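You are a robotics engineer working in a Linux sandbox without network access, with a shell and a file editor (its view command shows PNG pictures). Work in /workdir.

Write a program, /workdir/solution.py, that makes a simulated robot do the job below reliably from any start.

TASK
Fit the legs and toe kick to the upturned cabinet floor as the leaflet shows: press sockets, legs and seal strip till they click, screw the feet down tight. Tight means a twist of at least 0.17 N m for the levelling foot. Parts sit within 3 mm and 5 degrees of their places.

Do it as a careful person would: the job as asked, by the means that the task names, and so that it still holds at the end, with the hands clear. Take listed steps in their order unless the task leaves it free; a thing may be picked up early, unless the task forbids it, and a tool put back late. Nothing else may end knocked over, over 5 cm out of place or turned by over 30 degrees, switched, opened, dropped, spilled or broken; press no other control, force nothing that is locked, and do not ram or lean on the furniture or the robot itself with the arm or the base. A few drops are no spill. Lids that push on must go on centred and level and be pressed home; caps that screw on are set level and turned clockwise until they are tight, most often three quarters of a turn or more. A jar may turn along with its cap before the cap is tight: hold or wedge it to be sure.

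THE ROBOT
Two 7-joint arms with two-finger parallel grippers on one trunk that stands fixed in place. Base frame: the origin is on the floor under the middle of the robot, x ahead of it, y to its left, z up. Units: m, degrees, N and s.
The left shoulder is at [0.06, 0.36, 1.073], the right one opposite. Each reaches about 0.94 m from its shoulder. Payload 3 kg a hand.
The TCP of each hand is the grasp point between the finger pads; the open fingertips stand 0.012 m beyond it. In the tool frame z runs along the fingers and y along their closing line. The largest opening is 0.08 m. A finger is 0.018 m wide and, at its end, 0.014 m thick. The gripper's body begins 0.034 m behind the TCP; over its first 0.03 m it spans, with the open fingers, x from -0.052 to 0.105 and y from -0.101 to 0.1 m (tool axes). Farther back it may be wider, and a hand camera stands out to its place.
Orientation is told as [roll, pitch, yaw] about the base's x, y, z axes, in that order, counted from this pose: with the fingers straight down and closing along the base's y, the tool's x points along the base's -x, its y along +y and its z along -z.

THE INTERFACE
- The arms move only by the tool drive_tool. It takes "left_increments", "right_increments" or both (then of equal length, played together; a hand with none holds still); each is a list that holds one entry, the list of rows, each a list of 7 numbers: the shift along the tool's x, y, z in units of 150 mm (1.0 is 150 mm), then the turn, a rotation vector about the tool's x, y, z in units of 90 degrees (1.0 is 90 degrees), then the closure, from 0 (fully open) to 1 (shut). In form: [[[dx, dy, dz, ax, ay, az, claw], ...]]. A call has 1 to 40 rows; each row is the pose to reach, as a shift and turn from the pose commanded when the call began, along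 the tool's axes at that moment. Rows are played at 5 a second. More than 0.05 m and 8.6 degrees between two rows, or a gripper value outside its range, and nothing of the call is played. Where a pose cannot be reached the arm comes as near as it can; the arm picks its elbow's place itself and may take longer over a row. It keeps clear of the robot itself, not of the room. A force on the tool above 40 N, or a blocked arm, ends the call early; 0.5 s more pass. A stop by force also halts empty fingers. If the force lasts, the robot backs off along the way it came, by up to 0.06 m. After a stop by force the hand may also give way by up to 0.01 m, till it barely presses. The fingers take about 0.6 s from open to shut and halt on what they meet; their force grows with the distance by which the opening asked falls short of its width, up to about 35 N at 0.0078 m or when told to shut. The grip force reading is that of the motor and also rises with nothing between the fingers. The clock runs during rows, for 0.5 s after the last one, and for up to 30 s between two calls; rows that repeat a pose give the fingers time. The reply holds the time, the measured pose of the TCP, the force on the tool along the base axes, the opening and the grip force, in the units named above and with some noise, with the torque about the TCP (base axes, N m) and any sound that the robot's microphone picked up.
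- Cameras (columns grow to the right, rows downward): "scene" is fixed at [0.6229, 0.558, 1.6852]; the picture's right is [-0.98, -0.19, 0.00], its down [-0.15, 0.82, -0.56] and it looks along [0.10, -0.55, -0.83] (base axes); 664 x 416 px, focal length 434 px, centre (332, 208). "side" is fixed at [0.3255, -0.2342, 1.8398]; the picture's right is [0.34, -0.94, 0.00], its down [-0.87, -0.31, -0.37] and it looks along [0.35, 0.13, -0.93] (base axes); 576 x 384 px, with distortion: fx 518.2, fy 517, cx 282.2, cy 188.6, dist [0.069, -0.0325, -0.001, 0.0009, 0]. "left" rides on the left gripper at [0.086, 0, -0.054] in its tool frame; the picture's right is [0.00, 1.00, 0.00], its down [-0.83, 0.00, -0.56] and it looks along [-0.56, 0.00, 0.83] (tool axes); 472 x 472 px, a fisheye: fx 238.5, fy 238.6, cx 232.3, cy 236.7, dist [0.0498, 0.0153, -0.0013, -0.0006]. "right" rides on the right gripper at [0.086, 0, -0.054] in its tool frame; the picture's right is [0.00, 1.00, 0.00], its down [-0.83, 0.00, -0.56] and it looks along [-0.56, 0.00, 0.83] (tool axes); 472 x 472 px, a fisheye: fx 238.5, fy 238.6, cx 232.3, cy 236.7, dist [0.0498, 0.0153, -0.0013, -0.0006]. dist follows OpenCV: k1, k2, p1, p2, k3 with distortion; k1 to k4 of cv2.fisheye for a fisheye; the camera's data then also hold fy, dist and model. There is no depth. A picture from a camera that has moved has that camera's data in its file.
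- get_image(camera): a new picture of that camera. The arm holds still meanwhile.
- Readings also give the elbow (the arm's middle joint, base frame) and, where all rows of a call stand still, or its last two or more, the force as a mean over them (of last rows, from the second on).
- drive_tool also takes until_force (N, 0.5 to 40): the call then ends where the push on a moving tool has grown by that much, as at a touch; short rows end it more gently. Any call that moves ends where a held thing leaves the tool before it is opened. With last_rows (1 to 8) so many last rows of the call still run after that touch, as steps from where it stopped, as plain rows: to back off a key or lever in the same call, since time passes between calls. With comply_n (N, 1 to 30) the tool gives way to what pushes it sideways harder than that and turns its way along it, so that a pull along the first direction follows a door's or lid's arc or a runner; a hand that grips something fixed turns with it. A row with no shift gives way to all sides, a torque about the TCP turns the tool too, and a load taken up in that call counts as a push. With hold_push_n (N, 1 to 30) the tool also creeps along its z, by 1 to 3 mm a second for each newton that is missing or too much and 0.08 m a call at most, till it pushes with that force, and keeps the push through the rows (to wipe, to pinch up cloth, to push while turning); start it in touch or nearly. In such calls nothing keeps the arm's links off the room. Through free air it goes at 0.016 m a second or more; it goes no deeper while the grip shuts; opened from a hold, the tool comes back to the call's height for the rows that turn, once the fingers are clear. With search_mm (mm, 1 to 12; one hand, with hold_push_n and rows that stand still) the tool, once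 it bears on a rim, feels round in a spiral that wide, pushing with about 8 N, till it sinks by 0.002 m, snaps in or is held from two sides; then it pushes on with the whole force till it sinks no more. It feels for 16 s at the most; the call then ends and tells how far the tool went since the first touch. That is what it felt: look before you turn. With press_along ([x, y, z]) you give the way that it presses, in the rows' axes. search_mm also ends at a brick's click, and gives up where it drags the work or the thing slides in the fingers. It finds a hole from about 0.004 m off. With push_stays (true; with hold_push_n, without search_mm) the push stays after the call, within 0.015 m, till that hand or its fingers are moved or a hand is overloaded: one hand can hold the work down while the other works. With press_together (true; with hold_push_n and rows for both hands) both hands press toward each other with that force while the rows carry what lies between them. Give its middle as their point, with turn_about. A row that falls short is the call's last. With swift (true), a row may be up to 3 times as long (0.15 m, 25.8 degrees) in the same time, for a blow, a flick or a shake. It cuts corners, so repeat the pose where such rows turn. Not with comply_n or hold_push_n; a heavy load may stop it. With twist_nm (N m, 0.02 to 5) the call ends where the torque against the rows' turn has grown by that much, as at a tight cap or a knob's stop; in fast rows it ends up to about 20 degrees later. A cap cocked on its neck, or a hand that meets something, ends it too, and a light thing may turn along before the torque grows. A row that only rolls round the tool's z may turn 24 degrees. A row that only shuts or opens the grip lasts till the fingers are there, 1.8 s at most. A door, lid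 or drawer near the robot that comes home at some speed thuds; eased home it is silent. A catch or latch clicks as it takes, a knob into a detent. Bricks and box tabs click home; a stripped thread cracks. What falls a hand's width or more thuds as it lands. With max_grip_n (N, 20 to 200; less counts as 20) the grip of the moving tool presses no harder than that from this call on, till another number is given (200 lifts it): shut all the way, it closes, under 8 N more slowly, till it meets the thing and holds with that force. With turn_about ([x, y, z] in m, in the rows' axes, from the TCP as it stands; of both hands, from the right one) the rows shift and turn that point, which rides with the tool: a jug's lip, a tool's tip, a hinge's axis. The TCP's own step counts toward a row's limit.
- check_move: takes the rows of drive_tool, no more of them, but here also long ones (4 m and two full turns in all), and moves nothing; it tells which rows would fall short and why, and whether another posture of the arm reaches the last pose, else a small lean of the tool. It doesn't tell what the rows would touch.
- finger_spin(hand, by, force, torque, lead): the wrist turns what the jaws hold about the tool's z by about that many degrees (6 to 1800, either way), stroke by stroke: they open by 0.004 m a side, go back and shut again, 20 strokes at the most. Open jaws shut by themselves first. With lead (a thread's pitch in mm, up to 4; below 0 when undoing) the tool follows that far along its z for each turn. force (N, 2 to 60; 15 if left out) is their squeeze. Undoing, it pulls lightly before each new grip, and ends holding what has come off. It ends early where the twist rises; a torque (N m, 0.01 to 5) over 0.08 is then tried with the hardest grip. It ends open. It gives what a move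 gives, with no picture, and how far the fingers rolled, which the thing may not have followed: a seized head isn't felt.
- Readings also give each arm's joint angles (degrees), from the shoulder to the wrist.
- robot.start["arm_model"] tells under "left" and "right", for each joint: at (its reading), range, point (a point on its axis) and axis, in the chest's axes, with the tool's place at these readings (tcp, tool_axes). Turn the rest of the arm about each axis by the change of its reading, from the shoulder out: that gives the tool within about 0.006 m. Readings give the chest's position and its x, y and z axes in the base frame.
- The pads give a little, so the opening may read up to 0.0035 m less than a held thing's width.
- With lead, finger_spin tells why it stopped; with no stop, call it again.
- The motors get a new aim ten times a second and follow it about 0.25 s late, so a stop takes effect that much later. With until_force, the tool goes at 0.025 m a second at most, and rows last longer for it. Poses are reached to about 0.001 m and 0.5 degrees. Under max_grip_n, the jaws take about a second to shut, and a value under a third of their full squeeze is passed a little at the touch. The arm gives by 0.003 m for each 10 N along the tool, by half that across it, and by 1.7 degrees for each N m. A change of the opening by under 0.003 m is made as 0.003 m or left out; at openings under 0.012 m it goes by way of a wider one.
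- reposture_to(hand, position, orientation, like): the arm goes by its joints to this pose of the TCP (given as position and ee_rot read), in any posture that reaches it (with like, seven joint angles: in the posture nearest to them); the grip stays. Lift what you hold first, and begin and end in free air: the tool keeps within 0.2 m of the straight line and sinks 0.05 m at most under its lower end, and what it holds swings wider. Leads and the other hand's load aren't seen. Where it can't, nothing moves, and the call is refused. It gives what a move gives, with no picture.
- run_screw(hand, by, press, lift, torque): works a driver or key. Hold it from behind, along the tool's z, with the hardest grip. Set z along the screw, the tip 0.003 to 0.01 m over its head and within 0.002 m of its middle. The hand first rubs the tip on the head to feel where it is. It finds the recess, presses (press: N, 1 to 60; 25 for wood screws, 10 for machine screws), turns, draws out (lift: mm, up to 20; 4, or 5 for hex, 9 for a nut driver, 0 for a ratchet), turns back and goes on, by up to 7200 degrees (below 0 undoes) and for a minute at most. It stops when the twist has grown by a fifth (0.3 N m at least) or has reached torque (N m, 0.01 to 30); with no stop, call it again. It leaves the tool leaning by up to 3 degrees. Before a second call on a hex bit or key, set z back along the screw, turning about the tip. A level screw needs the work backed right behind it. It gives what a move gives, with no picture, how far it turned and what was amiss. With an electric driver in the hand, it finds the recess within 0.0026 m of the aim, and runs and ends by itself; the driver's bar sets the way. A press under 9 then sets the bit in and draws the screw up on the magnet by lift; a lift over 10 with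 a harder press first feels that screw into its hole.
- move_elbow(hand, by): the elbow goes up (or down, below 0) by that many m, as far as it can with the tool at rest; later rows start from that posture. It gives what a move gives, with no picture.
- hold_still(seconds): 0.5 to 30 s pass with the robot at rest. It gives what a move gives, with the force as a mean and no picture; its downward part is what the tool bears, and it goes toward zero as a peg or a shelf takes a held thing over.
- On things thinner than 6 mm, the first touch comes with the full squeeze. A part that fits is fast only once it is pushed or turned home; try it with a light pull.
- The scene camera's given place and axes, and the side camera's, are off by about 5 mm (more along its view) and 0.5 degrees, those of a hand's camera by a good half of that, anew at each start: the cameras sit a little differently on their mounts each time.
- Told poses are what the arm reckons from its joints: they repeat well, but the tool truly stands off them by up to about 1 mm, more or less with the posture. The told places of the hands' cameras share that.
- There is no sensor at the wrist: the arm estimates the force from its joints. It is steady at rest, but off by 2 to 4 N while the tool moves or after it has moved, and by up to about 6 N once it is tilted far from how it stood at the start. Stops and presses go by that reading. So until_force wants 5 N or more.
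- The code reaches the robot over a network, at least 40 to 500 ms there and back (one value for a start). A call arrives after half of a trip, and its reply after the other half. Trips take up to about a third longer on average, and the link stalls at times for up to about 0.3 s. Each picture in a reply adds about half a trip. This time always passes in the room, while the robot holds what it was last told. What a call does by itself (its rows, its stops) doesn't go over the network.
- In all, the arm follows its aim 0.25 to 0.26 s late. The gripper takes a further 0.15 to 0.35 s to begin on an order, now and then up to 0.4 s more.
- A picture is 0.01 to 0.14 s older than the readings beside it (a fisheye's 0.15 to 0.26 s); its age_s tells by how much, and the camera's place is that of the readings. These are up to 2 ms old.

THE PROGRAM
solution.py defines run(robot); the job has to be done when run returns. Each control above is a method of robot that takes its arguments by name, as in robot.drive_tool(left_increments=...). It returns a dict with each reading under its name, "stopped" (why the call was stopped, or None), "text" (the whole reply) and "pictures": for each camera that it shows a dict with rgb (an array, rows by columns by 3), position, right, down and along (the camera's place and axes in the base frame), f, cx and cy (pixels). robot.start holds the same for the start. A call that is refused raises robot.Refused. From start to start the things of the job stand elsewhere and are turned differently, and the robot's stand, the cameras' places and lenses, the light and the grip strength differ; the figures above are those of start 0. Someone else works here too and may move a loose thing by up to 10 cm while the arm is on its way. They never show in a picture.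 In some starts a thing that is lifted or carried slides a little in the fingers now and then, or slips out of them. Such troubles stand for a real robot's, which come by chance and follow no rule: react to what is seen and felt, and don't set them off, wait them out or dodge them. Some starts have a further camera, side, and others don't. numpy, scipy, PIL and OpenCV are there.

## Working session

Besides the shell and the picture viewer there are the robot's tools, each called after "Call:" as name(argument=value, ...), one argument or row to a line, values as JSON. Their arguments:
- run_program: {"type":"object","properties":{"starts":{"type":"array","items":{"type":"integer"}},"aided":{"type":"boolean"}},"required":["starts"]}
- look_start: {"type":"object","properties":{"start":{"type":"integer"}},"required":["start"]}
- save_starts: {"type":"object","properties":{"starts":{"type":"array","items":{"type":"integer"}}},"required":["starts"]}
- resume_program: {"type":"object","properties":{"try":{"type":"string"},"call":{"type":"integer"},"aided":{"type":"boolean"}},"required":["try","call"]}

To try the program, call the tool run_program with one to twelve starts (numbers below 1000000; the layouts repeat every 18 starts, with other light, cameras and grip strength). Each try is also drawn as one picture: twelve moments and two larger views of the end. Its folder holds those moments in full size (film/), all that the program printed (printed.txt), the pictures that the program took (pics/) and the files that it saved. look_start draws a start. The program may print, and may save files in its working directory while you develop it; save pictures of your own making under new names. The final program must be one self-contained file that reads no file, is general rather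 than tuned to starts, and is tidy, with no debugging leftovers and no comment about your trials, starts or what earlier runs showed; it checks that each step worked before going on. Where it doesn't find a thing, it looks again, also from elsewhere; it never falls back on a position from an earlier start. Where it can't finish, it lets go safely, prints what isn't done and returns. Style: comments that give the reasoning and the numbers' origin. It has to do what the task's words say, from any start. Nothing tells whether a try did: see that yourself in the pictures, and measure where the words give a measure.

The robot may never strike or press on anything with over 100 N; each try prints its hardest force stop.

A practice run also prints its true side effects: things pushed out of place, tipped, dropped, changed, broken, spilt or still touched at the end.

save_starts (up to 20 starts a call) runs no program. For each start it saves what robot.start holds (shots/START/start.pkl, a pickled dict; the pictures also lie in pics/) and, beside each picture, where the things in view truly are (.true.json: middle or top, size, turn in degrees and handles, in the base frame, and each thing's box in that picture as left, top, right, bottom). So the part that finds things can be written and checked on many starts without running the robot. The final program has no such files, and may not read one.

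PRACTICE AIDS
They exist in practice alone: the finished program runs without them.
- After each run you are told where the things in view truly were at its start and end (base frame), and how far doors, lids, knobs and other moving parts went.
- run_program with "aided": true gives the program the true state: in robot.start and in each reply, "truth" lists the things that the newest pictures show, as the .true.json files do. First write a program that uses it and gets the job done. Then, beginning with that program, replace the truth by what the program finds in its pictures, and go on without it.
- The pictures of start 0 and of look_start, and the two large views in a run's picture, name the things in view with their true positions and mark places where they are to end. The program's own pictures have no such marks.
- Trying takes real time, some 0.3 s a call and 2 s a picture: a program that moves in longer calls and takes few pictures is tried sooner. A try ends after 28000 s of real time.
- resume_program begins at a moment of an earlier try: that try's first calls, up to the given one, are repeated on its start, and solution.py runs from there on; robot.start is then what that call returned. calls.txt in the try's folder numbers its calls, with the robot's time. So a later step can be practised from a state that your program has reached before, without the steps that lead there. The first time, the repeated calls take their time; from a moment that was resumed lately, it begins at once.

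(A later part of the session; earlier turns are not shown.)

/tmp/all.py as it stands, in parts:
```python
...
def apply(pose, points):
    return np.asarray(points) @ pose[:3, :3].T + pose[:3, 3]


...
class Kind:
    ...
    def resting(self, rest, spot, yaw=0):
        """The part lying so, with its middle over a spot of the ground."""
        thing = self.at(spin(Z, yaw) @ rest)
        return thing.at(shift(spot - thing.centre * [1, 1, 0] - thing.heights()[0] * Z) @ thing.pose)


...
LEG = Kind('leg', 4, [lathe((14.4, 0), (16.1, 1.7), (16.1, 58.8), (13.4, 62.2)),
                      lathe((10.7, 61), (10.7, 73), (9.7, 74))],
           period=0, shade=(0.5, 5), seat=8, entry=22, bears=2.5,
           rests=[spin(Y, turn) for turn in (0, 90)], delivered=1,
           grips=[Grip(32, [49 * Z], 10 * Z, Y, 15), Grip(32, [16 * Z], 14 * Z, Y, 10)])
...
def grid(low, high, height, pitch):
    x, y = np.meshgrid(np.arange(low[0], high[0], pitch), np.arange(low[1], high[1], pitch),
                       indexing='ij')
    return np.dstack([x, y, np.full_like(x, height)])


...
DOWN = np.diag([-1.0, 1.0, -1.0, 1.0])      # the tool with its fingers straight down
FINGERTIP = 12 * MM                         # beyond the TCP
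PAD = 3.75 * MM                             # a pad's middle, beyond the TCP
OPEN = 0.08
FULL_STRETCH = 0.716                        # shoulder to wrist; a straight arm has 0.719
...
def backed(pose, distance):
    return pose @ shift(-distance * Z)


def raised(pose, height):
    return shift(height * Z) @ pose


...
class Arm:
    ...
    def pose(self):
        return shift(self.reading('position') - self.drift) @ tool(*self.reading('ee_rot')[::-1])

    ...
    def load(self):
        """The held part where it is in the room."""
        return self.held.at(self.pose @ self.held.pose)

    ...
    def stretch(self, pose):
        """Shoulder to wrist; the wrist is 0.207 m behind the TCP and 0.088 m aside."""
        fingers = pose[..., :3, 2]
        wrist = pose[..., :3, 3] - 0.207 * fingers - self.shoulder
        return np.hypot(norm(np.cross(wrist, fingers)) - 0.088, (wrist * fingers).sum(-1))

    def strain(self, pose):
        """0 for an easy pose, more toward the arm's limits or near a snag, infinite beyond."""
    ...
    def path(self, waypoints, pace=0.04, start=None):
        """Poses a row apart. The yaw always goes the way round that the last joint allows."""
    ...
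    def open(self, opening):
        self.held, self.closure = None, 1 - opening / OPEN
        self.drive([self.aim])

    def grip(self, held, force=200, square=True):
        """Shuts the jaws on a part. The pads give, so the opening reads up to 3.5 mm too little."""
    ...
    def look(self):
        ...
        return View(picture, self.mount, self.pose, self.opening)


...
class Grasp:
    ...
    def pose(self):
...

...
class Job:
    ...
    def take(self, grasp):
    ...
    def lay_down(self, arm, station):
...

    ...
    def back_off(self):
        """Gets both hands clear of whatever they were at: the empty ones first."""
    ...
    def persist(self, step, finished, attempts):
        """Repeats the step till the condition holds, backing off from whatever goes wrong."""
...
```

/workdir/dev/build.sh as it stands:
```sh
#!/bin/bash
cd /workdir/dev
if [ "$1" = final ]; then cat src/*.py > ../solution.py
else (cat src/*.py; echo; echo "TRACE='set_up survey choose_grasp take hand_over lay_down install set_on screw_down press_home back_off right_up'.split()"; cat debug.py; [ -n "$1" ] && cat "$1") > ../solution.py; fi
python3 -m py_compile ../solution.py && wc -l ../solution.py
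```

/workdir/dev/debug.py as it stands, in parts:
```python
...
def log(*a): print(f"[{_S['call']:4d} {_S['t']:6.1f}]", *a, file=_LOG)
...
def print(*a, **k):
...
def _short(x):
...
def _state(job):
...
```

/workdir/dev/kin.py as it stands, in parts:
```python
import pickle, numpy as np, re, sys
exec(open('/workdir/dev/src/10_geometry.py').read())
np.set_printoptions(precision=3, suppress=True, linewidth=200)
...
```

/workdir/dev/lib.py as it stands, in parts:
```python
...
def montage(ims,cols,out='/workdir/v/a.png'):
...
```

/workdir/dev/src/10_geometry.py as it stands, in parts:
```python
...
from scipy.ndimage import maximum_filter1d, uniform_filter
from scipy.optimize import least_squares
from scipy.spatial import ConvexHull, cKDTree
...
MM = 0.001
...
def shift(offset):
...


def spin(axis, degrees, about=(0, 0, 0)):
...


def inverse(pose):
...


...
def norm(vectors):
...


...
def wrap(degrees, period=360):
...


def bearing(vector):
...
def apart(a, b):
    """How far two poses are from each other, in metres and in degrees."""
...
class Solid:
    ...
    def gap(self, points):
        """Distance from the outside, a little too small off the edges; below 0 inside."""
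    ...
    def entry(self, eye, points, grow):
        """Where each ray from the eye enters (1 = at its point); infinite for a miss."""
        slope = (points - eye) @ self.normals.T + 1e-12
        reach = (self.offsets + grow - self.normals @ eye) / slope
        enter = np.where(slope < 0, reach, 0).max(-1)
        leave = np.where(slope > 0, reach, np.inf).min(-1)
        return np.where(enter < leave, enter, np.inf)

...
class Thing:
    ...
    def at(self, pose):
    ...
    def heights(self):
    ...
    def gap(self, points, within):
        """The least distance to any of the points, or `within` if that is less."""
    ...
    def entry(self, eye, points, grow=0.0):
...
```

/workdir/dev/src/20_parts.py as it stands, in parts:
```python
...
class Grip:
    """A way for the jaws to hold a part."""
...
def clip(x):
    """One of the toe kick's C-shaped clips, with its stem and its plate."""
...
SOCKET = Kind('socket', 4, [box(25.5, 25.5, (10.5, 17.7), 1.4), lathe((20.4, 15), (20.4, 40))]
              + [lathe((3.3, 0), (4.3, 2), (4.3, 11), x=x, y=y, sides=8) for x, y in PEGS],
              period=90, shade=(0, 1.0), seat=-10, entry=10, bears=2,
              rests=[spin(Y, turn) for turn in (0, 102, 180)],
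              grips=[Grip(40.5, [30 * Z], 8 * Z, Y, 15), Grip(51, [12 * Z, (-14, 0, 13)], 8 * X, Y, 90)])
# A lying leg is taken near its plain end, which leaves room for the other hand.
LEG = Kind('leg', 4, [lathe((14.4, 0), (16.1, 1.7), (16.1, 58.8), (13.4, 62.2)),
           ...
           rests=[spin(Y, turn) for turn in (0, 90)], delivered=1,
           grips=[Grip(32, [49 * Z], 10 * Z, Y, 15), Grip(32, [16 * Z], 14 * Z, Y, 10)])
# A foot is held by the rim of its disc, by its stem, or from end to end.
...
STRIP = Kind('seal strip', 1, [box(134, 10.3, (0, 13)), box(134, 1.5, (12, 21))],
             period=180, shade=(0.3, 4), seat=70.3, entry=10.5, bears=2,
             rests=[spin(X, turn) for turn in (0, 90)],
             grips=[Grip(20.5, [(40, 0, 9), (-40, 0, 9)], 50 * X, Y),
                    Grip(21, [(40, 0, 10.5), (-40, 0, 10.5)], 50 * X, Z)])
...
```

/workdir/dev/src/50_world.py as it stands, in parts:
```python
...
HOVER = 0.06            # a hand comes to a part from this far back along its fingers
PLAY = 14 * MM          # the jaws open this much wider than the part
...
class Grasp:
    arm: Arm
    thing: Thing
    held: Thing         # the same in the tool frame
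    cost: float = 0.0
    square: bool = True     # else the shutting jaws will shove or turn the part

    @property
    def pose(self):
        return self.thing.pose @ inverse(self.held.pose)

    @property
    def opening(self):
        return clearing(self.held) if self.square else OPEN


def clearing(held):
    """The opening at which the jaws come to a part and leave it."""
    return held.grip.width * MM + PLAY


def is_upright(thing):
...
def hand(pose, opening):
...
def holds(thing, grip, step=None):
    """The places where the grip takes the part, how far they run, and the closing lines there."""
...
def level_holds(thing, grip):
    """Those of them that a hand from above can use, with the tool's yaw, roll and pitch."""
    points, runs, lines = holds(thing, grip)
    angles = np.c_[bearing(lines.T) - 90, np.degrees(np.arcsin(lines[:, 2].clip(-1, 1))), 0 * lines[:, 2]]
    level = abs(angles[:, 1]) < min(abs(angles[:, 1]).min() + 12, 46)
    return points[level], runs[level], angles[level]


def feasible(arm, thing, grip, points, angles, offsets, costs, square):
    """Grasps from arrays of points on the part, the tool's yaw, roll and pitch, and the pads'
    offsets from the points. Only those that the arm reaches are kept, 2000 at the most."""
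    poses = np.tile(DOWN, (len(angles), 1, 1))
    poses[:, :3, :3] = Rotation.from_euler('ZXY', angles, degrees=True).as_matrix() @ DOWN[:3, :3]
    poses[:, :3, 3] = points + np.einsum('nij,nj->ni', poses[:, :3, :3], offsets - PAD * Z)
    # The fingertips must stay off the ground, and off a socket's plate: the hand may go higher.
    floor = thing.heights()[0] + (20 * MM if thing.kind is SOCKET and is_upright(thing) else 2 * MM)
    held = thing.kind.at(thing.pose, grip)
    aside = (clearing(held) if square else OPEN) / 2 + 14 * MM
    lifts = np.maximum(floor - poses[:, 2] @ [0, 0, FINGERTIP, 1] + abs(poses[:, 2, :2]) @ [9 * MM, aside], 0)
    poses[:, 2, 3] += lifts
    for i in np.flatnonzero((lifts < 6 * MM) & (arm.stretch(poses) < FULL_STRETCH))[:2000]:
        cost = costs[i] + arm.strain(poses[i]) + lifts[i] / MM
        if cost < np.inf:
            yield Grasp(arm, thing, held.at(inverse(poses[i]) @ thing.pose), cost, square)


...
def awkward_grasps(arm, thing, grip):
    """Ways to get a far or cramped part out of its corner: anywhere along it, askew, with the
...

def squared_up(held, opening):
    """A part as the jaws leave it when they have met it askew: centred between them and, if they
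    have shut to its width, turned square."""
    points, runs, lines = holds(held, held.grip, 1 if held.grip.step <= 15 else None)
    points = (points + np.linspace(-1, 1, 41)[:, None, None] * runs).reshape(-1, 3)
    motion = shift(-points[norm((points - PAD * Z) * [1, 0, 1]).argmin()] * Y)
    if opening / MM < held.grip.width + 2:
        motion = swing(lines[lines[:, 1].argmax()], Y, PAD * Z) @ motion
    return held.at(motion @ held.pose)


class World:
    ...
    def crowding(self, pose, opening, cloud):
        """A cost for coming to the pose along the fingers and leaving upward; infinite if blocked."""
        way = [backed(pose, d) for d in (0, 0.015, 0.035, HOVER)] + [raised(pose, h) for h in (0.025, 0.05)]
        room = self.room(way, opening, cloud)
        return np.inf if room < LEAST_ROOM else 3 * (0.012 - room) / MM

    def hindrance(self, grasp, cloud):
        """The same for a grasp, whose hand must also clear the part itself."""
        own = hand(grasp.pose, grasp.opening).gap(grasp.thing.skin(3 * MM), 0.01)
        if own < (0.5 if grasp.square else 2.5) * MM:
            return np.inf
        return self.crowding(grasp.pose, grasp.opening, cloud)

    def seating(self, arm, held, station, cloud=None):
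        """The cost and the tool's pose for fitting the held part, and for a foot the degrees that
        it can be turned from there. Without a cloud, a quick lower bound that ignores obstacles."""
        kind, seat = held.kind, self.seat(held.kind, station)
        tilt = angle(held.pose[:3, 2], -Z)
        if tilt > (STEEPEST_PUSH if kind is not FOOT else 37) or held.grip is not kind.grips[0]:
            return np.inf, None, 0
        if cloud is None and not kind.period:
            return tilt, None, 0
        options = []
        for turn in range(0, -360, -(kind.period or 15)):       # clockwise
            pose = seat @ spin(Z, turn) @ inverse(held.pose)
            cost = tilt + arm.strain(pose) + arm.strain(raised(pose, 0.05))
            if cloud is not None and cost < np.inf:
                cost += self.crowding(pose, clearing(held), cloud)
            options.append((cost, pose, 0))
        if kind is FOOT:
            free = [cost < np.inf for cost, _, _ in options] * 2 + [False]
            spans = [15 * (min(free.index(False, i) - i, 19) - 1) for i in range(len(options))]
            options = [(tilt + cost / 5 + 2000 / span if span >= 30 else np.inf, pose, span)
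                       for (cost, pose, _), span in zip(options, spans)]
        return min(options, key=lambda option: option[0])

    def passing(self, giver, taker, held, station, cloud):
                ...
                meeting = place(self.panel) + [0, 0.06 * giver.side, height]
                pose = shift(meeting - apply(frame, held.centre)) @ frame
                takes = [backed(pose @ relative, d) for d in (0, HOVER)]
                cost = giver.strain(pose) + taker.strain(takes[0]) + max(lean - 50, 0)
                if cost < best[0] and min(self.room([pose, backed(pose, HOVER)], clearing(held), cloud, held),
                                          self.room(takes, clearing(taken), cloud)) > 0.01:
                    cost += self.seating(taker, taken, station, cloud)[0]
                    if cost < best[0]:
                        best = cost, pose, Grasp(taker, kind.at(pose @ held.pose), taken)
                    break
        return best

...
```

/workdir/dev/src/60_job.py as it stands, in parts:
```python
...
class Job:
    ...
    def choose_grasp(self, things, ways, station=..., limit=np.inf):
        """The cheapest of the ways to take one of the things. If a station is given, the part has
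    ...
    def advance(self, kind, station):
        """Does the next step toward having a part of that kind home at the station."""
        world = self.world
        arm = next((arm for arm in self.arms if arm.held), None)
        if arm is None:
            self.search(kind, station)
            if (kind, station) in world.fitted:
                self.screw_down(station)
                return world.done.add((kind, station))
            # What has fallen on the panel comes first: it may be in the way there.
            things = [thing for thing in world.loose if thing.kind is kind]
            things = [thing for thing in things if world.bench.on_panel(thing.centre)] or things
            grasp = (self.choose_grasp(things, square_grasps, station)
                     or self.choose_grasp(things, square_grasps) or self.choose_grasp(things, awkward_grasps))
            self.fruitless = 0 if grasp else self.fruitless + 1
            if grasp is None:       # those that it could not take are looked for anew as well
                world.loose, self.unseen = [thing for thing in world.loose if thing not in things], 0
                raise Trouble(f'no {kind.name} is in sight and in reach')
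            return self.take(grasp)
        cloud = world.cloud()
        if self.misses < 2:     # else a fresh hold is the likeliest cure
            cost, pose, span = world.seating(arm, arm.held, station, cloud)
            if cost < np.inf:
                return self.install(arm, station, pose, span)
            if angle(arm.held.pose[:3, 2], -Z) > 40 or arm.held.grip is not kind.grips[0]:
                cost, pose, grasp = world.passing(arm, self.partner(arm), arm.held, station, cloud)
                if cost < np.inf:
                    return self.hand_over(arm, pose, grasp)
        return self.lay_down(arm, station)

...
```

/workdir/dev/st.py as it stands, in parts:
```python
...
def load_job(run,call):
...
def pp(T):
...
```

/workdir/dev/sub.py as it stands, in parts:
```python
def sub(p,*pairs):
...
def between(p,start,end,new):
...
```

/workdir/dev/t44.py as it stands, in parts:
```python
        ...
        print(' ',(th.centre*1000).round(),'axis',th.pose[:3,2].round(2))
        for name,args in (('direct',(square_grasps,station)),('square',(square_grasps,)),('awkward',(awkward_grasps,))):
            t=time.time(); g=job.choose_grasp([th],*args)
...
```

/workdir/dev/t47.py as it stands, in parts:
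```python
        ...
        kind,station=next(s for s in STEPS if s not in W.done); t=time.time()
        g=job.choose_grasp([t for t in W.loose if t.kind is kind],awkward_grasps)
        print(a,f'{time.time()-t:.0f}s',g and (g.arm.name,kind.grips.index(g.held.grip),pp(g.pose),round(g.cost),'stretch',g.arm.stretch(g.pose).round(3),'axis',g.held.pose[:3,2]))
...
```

```bash
cd /workdir/dev; cat > /tmp/a.py <<'E'
from st import *
job=load_job('030_start40',568); W=job.world
print(pp(W.leaflet.pose@DOWN), apply(W.leaflet.pose,W.leaflet.corners).round(3)); print(W.bench.low,W.bench.high)
ims=[cv2.imread(f'../shots/4/pics/{f}') for f in sorted(os.listdir('../shots/4/pics')) if f.endswith('scene.png') or f.endswith('side.png')]
d=glob.glob('../runs/030_start40*')[0]
for f in sorted(glob.glob(d+'/v*.pkl')):
    r=pickle.load(open(f,'rb'))
    if 569<r['call']<600: print(f[-8:],r['call']); ims.append(r['pic']['rgb'][...,::-1].copy())
ims=[cv2.resize(i,(int(i.shape[1]*472/i.shape[0]),472)) for i in ims[:4]]
w=max(i.shape[1] for i in ims); ims=[np.pad(i,((0,0),(0,w-i.shape[1]),(0,0))) for i in ims]
montage(ims,2)
E
PYTHONPATH=. python3 /tmp/a.py | head -20
```

```text
Traceback (most recent call last):
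  File "/tmp/a.py", line 1, in <module>
    from st import *
  File "/workdir/dev/st.py", line 1, in <module>
    from tw import *
  File "/workdir/dev/tw.py", line 1, in <module>
    from lib import *
  File "/workdir/dev/lib.py", line 5, in <module>
    globals().update({k:v for k,v in load(os.environ.get('UPTO','99')).items() if not k.startswith('__')})
                                     ~~~~^^^^^^^^^^^^^^^^^^^^^^^^^^^^^
  File "/workdir/dev/lib.py", line 4, in load
    g={'__name__':'__main__'}; open('/tmp/all.py','w').write(src); exec(compile(src,'/tmp/all.py','exec'),g); return g
                                                                   ~~~~^^^^^^^^^^^^^^^^^^^^^^^^^^^^^^^^^^^^^
  File "/tmp/all.py", line 7, in <module>
    import cv2
ModuleNotFoundError: No module named 'cv2'
```

View /workdir/v/a.png

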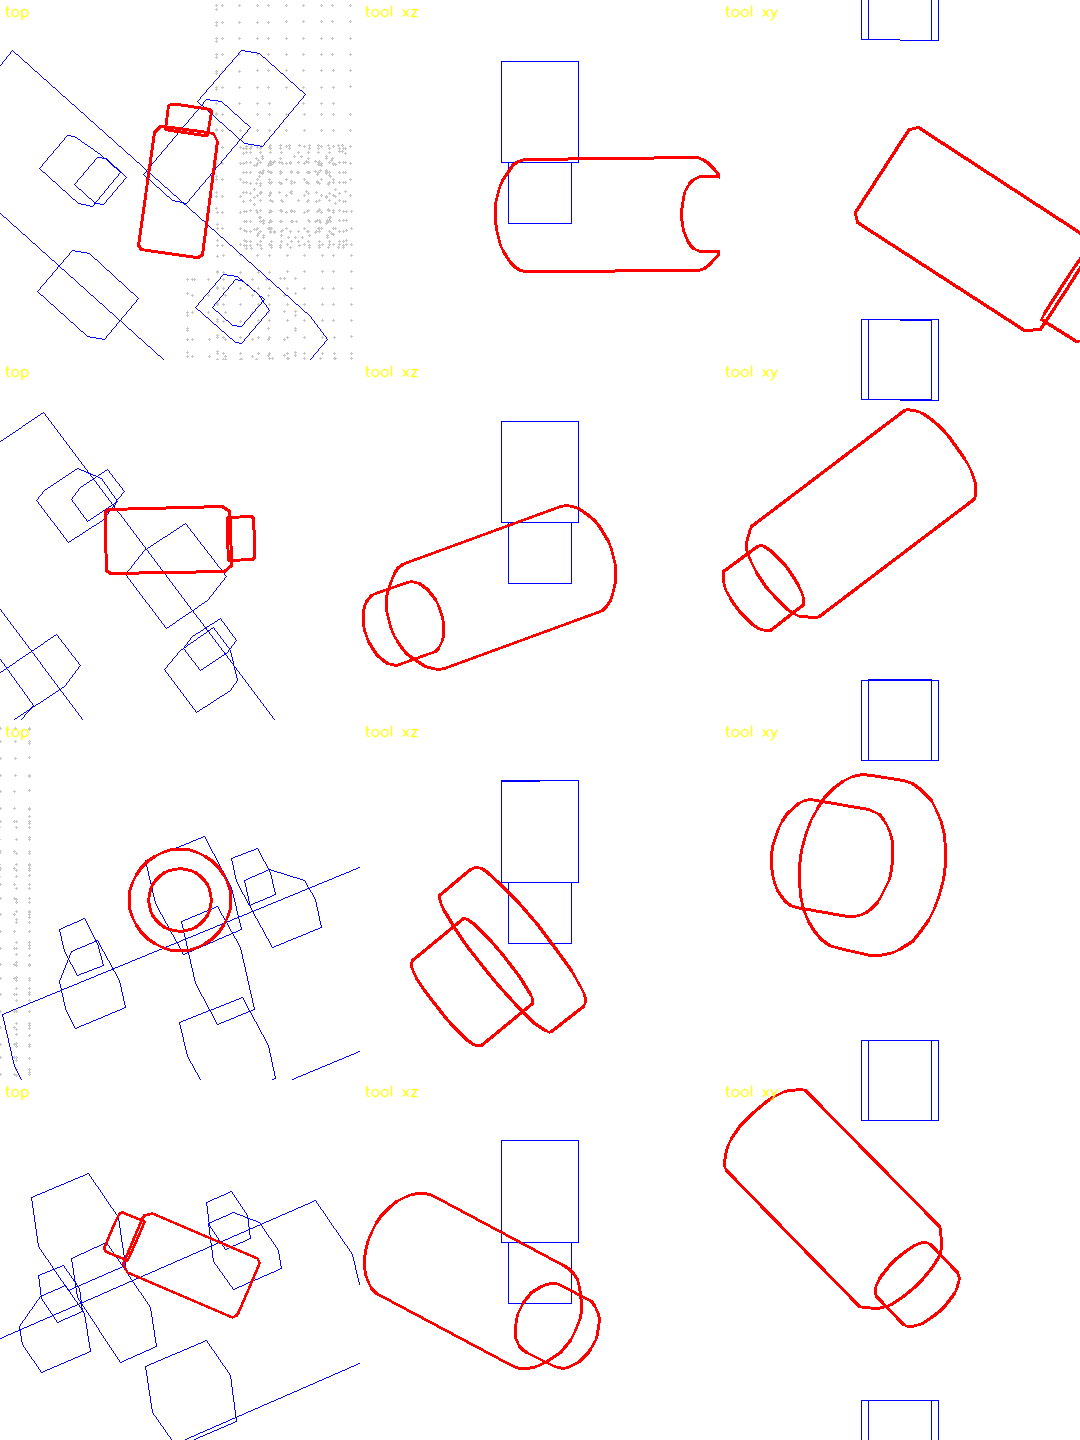

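```bash
cd /workdir/dev; cp /tmp/a.py t_a.py; python3 t_a.py | head -20
```

```text
[838.15 -25.02 720.3 ] lean [0. 0.] yaw -0.1 [[ 0.84 -0.23  0.72]
 [ 0.84  0.18  0.72]
 [ 1.03 -0.23  0.72]
 [ 1.03  0.18  0.72]
 [ 1.03 -0.23  0.98]
 [ 1.03  0.18  0.98]]
[ 0.51 -0.54] [1.03 0.61]
v062.pkl 576
v063.pkl 593
v064.pkl 595
```

View /workdir/v/a.png

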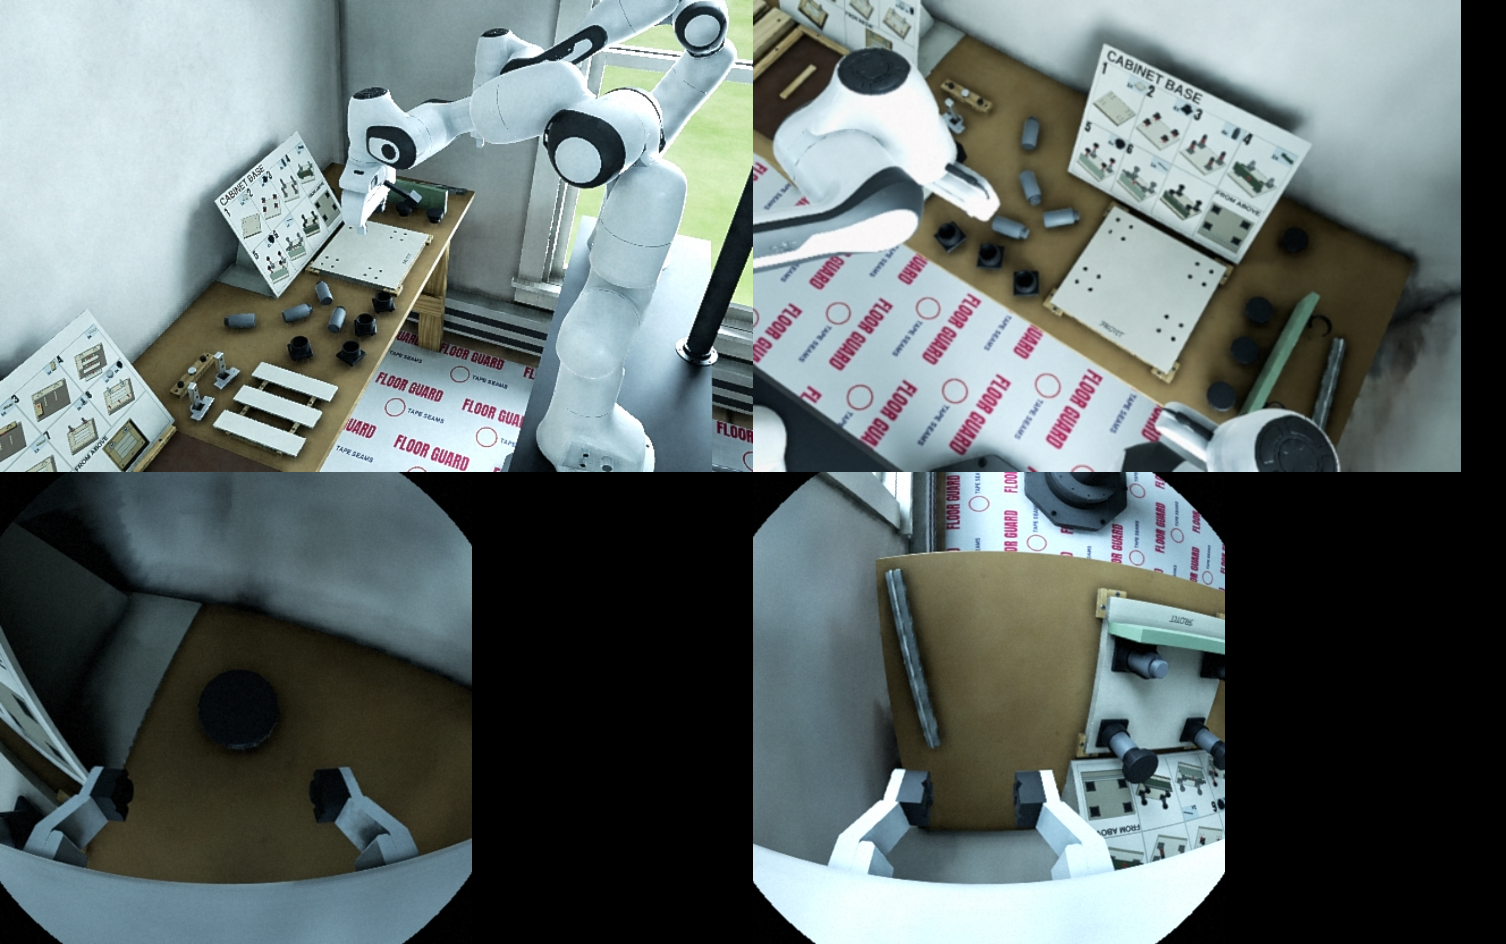

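```bash
cd /workdir/dev; cp -r src /tmp/src_030; cat sub.py | head -20; cat > /tmp/e.py <<'E'
import sys; sys.path.insert(0,'/workdir/dev')
from sub import *
sub('src/10_geometry.py',
 ("from scipy.optimize import least_squares","from scipy.optimize import differential_evolution, least_squares"),
 ("reach = (self.offsets + grow - self.normals @ eye) / slope","reach = (self.offsets + grow - eye @ self.normals.T) / slope"),
 ('"""Where each ray from the eye enters (1 = at its point); infinite for a miss."""','"""Where each ray from the eye (or its own eye) enters; 1 is at its point, a miss infinite."""'))
sub('src/20_parts.py',
 ("# A lying leg is taken near its plain end, which leaves room for the other hand.","# A lying leg is taken near its plain end, which leaves room for the other hand; one that lies\n# crosswise at the edge of the arm's reach, from end to end."),
 ("grips=[Grip(32, [49 * Z], 10 * Z, Y, 15), Grip(32, [16 * Z], 14 * Z, Y, 10)])","grips=[Grip(32, [49 * Z], 10 * Z, Y, 15), Grip(32, [16 * Z], 25 * Z, Y, 10),\n                  Grip(74, [37 * Z], 0 * Z, Z)])"))
between('src/50_world.py','def feasible(','def squared_up(','''def jaws_at(point, angles, offset=(0, 0, 0)):
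    """The tool pose with that yaw, roll and pitch whose pads' middle is offset so from the point."""
    yaw, roll, pitch = angles
    return shift(point) @ spin(Z, yaw) @ spin(X, roll) @ spin(Y, pitch) @ DOWN @ shift(offset - PAD * Z)


def square_grasps(arm, thing, grip):
    """The ways to take a part without disturbing it."""
    opening = clearing(thing.kind.at(thing.pose, grip))
    # The fingertips must stay off the ground, and off a socket's plate: the hand may go higher.
    floor = thing.heights()[0] + (20 * MM if thing.kind is SOCKET and is_upright(thing) else 2 * MM)
    for (point, _, (yaw, roll)), pitch in itertools.product(level_holds(thing, grip), range(-40, 41, 5)):
        pose = jaws_at(point, (yaw, roll, pitch))
        lift = max(floor - apply(pose, FINGERTIP * Z)[2] + abs(pose[2, :2]) @ [9 * MM, opening / 2 + 14 * MM], 0)
        pose = raised(pose, lift)
        cost = 2 * abs(roll) + abs(pitch) + lift / MM + arm.strain(pose)
        if thing.kind is STRIP and abs(wrap(bearing(point - thing.centre) - yaw)) > 90:
            cost += 30      # the camera has to look toward the nearer end
        if lift < 6 * MM and cost < np.inf:
            yield Grasp(arm, thing, thing.kind.at(inverse(pose) @ thing.pose, grip), opening, cost)


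def bite(held):
    """How the shutting jaws would meet a part, from rays cast between them 4 mm apart. Returns the
    opening that clears it and a cost: for a part that they turn or shove before they hold it, and
    for one that narrows beside the pads, since it may squirt out there."""
    rays = np.stack(np.meshgrid(np.arange(-12, 13, 4), 0, np.arange(-8, 17, 4)), -1)[0] * MM
    jaws = np.array([rays + OPEN / 2 * Y, rays - OPEN / 2 * Y])
    bulge = OPEN / MM * (0.5 - held.entry(jaws, jaws[::-1]).clip(0, 1))     # toward each jaw, in mm
    # A pad covers five rays by five. The middle of these nine places is the one aimed at.
    met = np.lib.stride_tricks.sliding_window_view(bulge, (5, 5), (1, 2)).max((3, 4))
    widths, shove = met.sum(0), abs(met[0, 1, 1] - met[1, 1, 1]) / 2
    askew, narrowing = abs(widths[1, 1] - held.grip.width), (widths[1, 1] - widths).clip(0, 8).mean()
    return min(2 * bulge.max() * MM + 8 * MM, OPEN), 2 * askew + (2 + askew / 3) * shove + 20 * narrowing


''')
sub('src/50_world.py',
 ('''    held: Thing         # the same in the tool frame
    cost''','''    held: Thing         # the same in the tool frame
    opening: float      # at which the jaws come to it
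    cost'''),
 ('''

    @property
    def opening(self):
        return clearing(self.held) if self.square else OPEN
''','\n'),
 ("return held.grip.width * MM + PLAY","return min(held.grip.width * MM + PLAY, OPEN)"),
 ("Grasp(taker, kind.at(pose @ held.pose), taken)","Grasp(taker, kind.at(pose @ held.pose), taken, clearing(taken))"),
 ('''    """Those of them that a hand from above can use, with the tool's yaw, roll and pitch."""
    points, runs, lines = holds(thing, grip)
    angles = np.c_[bearing(lines.T) - 90, np.degrees(np.arcsin(lines[:, 2].clip(-1, 1))), 0 * lines[:, 2]]
    level = abs(angles[:, 1]) < min(abs(angles[:, 1]).min() + 12, 46)
    return points[level], runs[level], angles[level]
''','''    """Those of them that a hand from above can use, with the tool's yaw and roll."""
    points, runs, lines = holds(thing, grip)
    angles = np.c_[bearing(lines.T) - 90, np.degrees(np.arcsin(lines[:, 2].clip(-1, 1)))]
    level = abs(angles[:, 1]) < min(abs(angles[:, 1]).min() + 12, 46)
    return list(zip(points[level], runs[level], angles[level]))
'''),
 ('''        way = [backed(pose, d) for d in (0, 0.015, 0.035, HOVER)] + [raised(pose, h) for h in (0.025, 0.05)]
        room = self.room(way, opening, cloud)
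''','''        room = self.room(in_and_out(pose), opening, cloud)
'''),
 ('''def squared_up(''','''def in_and_out(pose):
    """A hand comes to a pose along its fingers and leaves it upward."""
    return [backed(pose, d) for d in (0, 0.015, 0.035, HOVER)] + [raised(pose, h) for h in (0.025, 0.05)]


def squared_up('''),
 ('"""A cost for coming to the pose along the fingers and leaving upward; infinite if blocked."""','"""A cost for little room on the way to the pose and from it; infinite if that is blocked."""'),
 ("if own < (0.5 if grasp.square else 2.5) * MM:","if own < 0.5 * MM:"),
 ('''    def seating(''','''    def awkward_grasps(self, arm, thing, grip):
        """The best way, if any, to get a far or cramped part out of its corner: anywhere along it,
        askew, or with the edges of the pads. That leaves too much choice for a grid."""
        level, cloud, skin = level_holds(thing, grip), self.cloud(without=thing), thing.skin(3 * MM)
        cloud = cloud[norm(cloud - thing.centre) < 0.3 + thing.radius]

        def weigh(choice):
            point, run, (yaw, roll) = level[int(choice[0] * len(level)) % len(level)]
            pose = jaws_at(point + choice[1] * run, choice[2:5] + [yaw, roll, 0], choice[5:] * MM)
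            held = thing.kind.at(inverse(pose) @ thing.pose, grip)
            opening, cost = bite(held)
            fingers = hand(pose, opening)
            # What is amiss counts by the millimetre, so that the search is led to where all fits.
            amiss = [arm.stretch(pose) - FULL_STRETCH + 2 * MM, thing.heights()[0] + 2 * MM - fingers.heights()[0],
                     2.5 * MM - fingers.gap(skin, 0.01)]
            amiss.append(4 * MM - self.room(in_and_out(pose), opening, cloud, None, 4 * MM)
                         if max(amiss) < 2 * MM else 0.01)
            cost += min(arm.strain(pose), 200) / 2 + abs(choice[4]) / 10 + 50 * np.maximum(amiss, 0).sum() / MM
            return Grasp(arm, thing, held, opening, cost, square=False)

        if not level or norm(thing.centre - arm.shoulder) > 0.97 + thing.radius:
            return []
        # Which hold and where along it; the hand's yaw, roll and pitch; its offset in mm. Jaws turn
        # a small part square as they shut, but not a long one.
        spans = np.array([1, 1, 35 if thing.radius < 0.1 else 8, 15, 55, 14, 10, 14])
        best = differential_evolution(lambda choice: weigh(choice).cost, np.c_[-spans, spans], seed=0,
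                                      popsize=8, maxiter=100, tol=0.03, recombination=0.9, polish=False)
        return [weigh(best.x)] if best.fun < 150 else []

    def seating('''))
sub('src/60_job.py',("self.choose_grasp(things, square_grasps) or self.choose_grasp(things, awkward_grasps))","self.choose_grasp(things, square_grasps)\n                     or self.choose_grasp(things, world.awkward_grasps))"))
E
python3 /tmp/e.py; python3 undefined.py; sed -i 's/,awkward_grasps)/,W.awkward_grasps)/' t47.py; sed -i 's/(awkward_grasps,)/(W.awkward_grasps,)/' t44.py; time python3 t47.py 030_start31:262 030_start32:265 030_start40:568 030_start31:348 | head
```

```text
def sub(p,*pairs):
    p='/workdir/dev/'+p; s=open(p).read()
    for a,b in pairs:
        assert s.count(a)==1,(p,a,s.count(a))
        s=s.replace(a,b)
    open(p,'w').write(s)
def between(p,start,end,new):
    p='/workdir/dev/'+p; s=open(p).read(); assert s.count(start)==1,(start,s.count(start))
    a=s.index(start); b=s.index(end,a) if end else len(s)
    open(p,'w').write(s[:a]+new+s[b:])
unused _restore
unused os
unused def _restore
030_start31:262 98s ('left', 2, '[652.81  77.86 746.03] lean [ 0.01 -0.  ] yaw -98.0', 2, 'stretch', np.float64(0.581), 'axis', array([-0.,  1.,  0.]))
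030_start32:265 16s ('left', 2, '[905.46 319.48 745.51] lean [  0.96 -38.56] yaw -178.6', 8, 'stretch', np.float64(0.685), 'axis', array([-0.,  1., -0.]))
030_start40:568 12s ('right', 0, '[ 926.83 -314.26  747.87] lean [ 22.58 -49.66] yaw -169.8', 40, 'stretch', np.float64(0.702), 'axis', array([ 0.79, -0.2 , -0.58]))
030_start31:348 29s ('left', 2, '[918.92 299.92 741.78] lean [-18.83 -44.99] yaw 159.1', 33, 'stretch', np.float64(0.698), 'axis', array([ 0.04, -1.  ,  0.01]))
real	2m35.517s
user	2m35.288s
sys	0m0.095s
```

View /workdir/v/a.png

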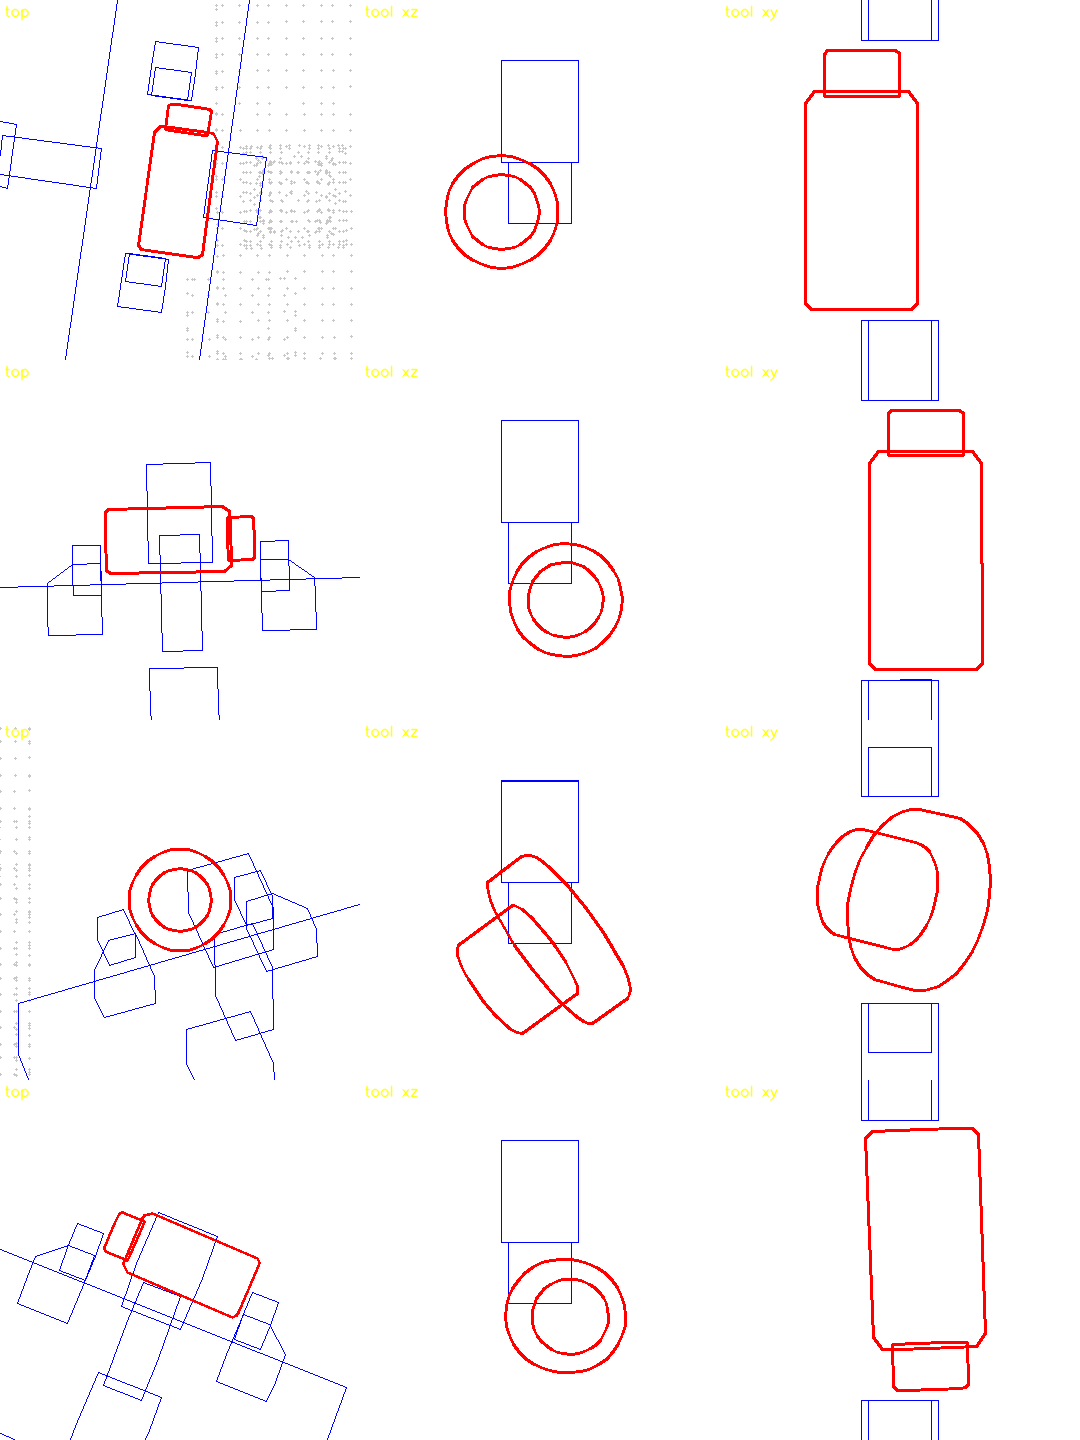

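```bash
cd /workdir/dev; grep -l "_restore" *.py *.sh R* 2>/dev/null; for f in $(grep -l "_restore" *.py *.sh R* 2>/dev/null | grep -v debug.py | head -3); do echo "== $f"; head -c 1500 $f; done; cat drop.py
```

```text
debug.py
resume.sh
== resume.sh
#!/bin/bash
# resume.sh 025_start4 CALL [extra.py] : builds a solution that restores the job's state at that call
cd /workdir/dev
python3 - "$1" "$2" > /tmp/resume_extra.py <<'PY'
import sys,glob,base64,zlib
d=open(glob.glob(f'/workdir/runs/{sys.argv[1]}*/s{sys.argv[2]}.pkl')[0],'rb').read()
print("import base64,zlib\nJob.set_up=lambda job:_restore(job,pickle.loads(zlib.decompress(base64.b64decode(%r))))"%base64.b64encode(zlib.compress(d)).decode())
PY
[ -n "$3" ] && cat "$3" >> /tmp/resume_extra.py
./build.sh /tmp/resume_extra.py


# development only: lets parts fall in mid carry, to exercise the recovery
_D = {'rng': None, 'n': {}}
_RATE = {'socket': 0.02, 'leg': 0.011, 'toe kick': 0.04, 'foot': 0.03, 'seal strip': 0.05}
_drive = Arm.drive
def _newdrive(self, poses, **options):
    if _D['rng'] is None:
        _D['rng'] = np.random.default_rng([SALT, int(abs(self.robot.start['right_position'][0] * 1e4 + self.robot.start['left_position'][1] * 3e4))])
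    both = all(a.held for a in _S['job'].arms)
    if self.held and not options and sys._getframe(1).f_code.co_name == 'move' and not both:
        name = self.held.kind.name
        hits = np.flatnonzero(_D['rng'].random(len(poses)) < _RATE[name])
        if len(hits) and _D['n'].get(name, 0) < 2:
            _D['n'][name] = _D['n'].get(name, 0) + 1
            held, self.held = self.held, None
            _drive(self, poses[:hits[0] + 1])
            log('DROP', name, (held.at(self.pose @ held.pose).centre * 1000).round(), f'tilt {angle((self.pose @ held.pose)[:3,2], Z):.0f}')
            self.closure = 1 - min(self.pinch + 0.012, OPEN) / OPEN; _drive(self, [self.aim] * 3)
            self.closure = 1; _drive(self, [self.aim] * 2)
            self.held = held
            return _drive(self, [self.aim])
    return _drive(self, poses, **options)
Arm.drive = _newdrive
```

```bash
cd /workdir/dev; cat > /tmp/e.py <<'E'
import sys; sys.path.insert(0,'/workdir/dev')
from sub import *
sub('src/50_world.py',
 ("cost += min(arm.strain(pose), 200) / 2 + abs(choice[4]) / 10 + 50 * np.maximum(amiss, 0).sum() / MM",
  "cost += min(arm.strain(pose), 200) / 3 + norm(choice[4:] * [0.1, 1, 0, 1]) + 50 * np.maximum(amiss, 0).sum() / MM"))
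E
python3 /tmp/e.py; cat > far.py <<'E'


# development only: fetches the far parts and lays them down nearer
def _work(self):
    self.persist(self.set_up, lambda: self.world, 3)
    w = self.world
    far = lambda t: min(norm((t.centre - a.shoulder)[:2]) for a in self.arms) > 0.845
    for _ in range(6):
        things = [t for t in w.loose if far(t)][:1]
        if not things: break
        try:
            pickle.dump(_state(self), open(f"s{_S['call']}.pkl", 'wb'))
            g = self.choose_grasp(things, square_grasps) or self.choose_grasp(things, w.awkward_grasps)
            if not g: log('NO GRASP', _short(things[0])); w.loose.remove(things[0]); continue
            self.take(g); log('TAKEN', g.arm.opening); g.arm.look()
            self.lay_down(g.arm, ...); g.arm.look()
        except Trouble as e:
            print(f'Trouble: {e}.'); self.back_off()
Job.work = _work
E
./build.sh far.py
cat > t49.py <<'E'
# coverage of far legs: cost by reach and direction
from st import *
import time
job=load_job('030_start32',265); W=job.world
W.loose=[]; W.clutter=W.clutter[:1]
for r in map(float,sys.argv[1:]):
    row=[]
    for d in (0,30,45,55,65,75,90,105,115,125,135,150,180):
        th=LEG.resting(LEG.rests[1],np.array([0.06+r,0.33,W.bench.height]),d); W.loose=[th]
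        g=job.choose_grasp([th],square_grasps) or job.choose_grasp([th],W.awkward_grasps)
        row.append(f"{d}:"+(f"g{LEG.grips.index(g.held.grip)}{'s' if g.square else 'a'}{g.cost:.0f}/{bite(g.held)[1]:.0f}" if g else '-'))
    print(r,' '.join(row),flush=True)
E
nohup python3 t49.py 0.87 0.885 0.90 > /tmp/t49.txt 2>&1 &
```

```text
2047 ../solution.py
```

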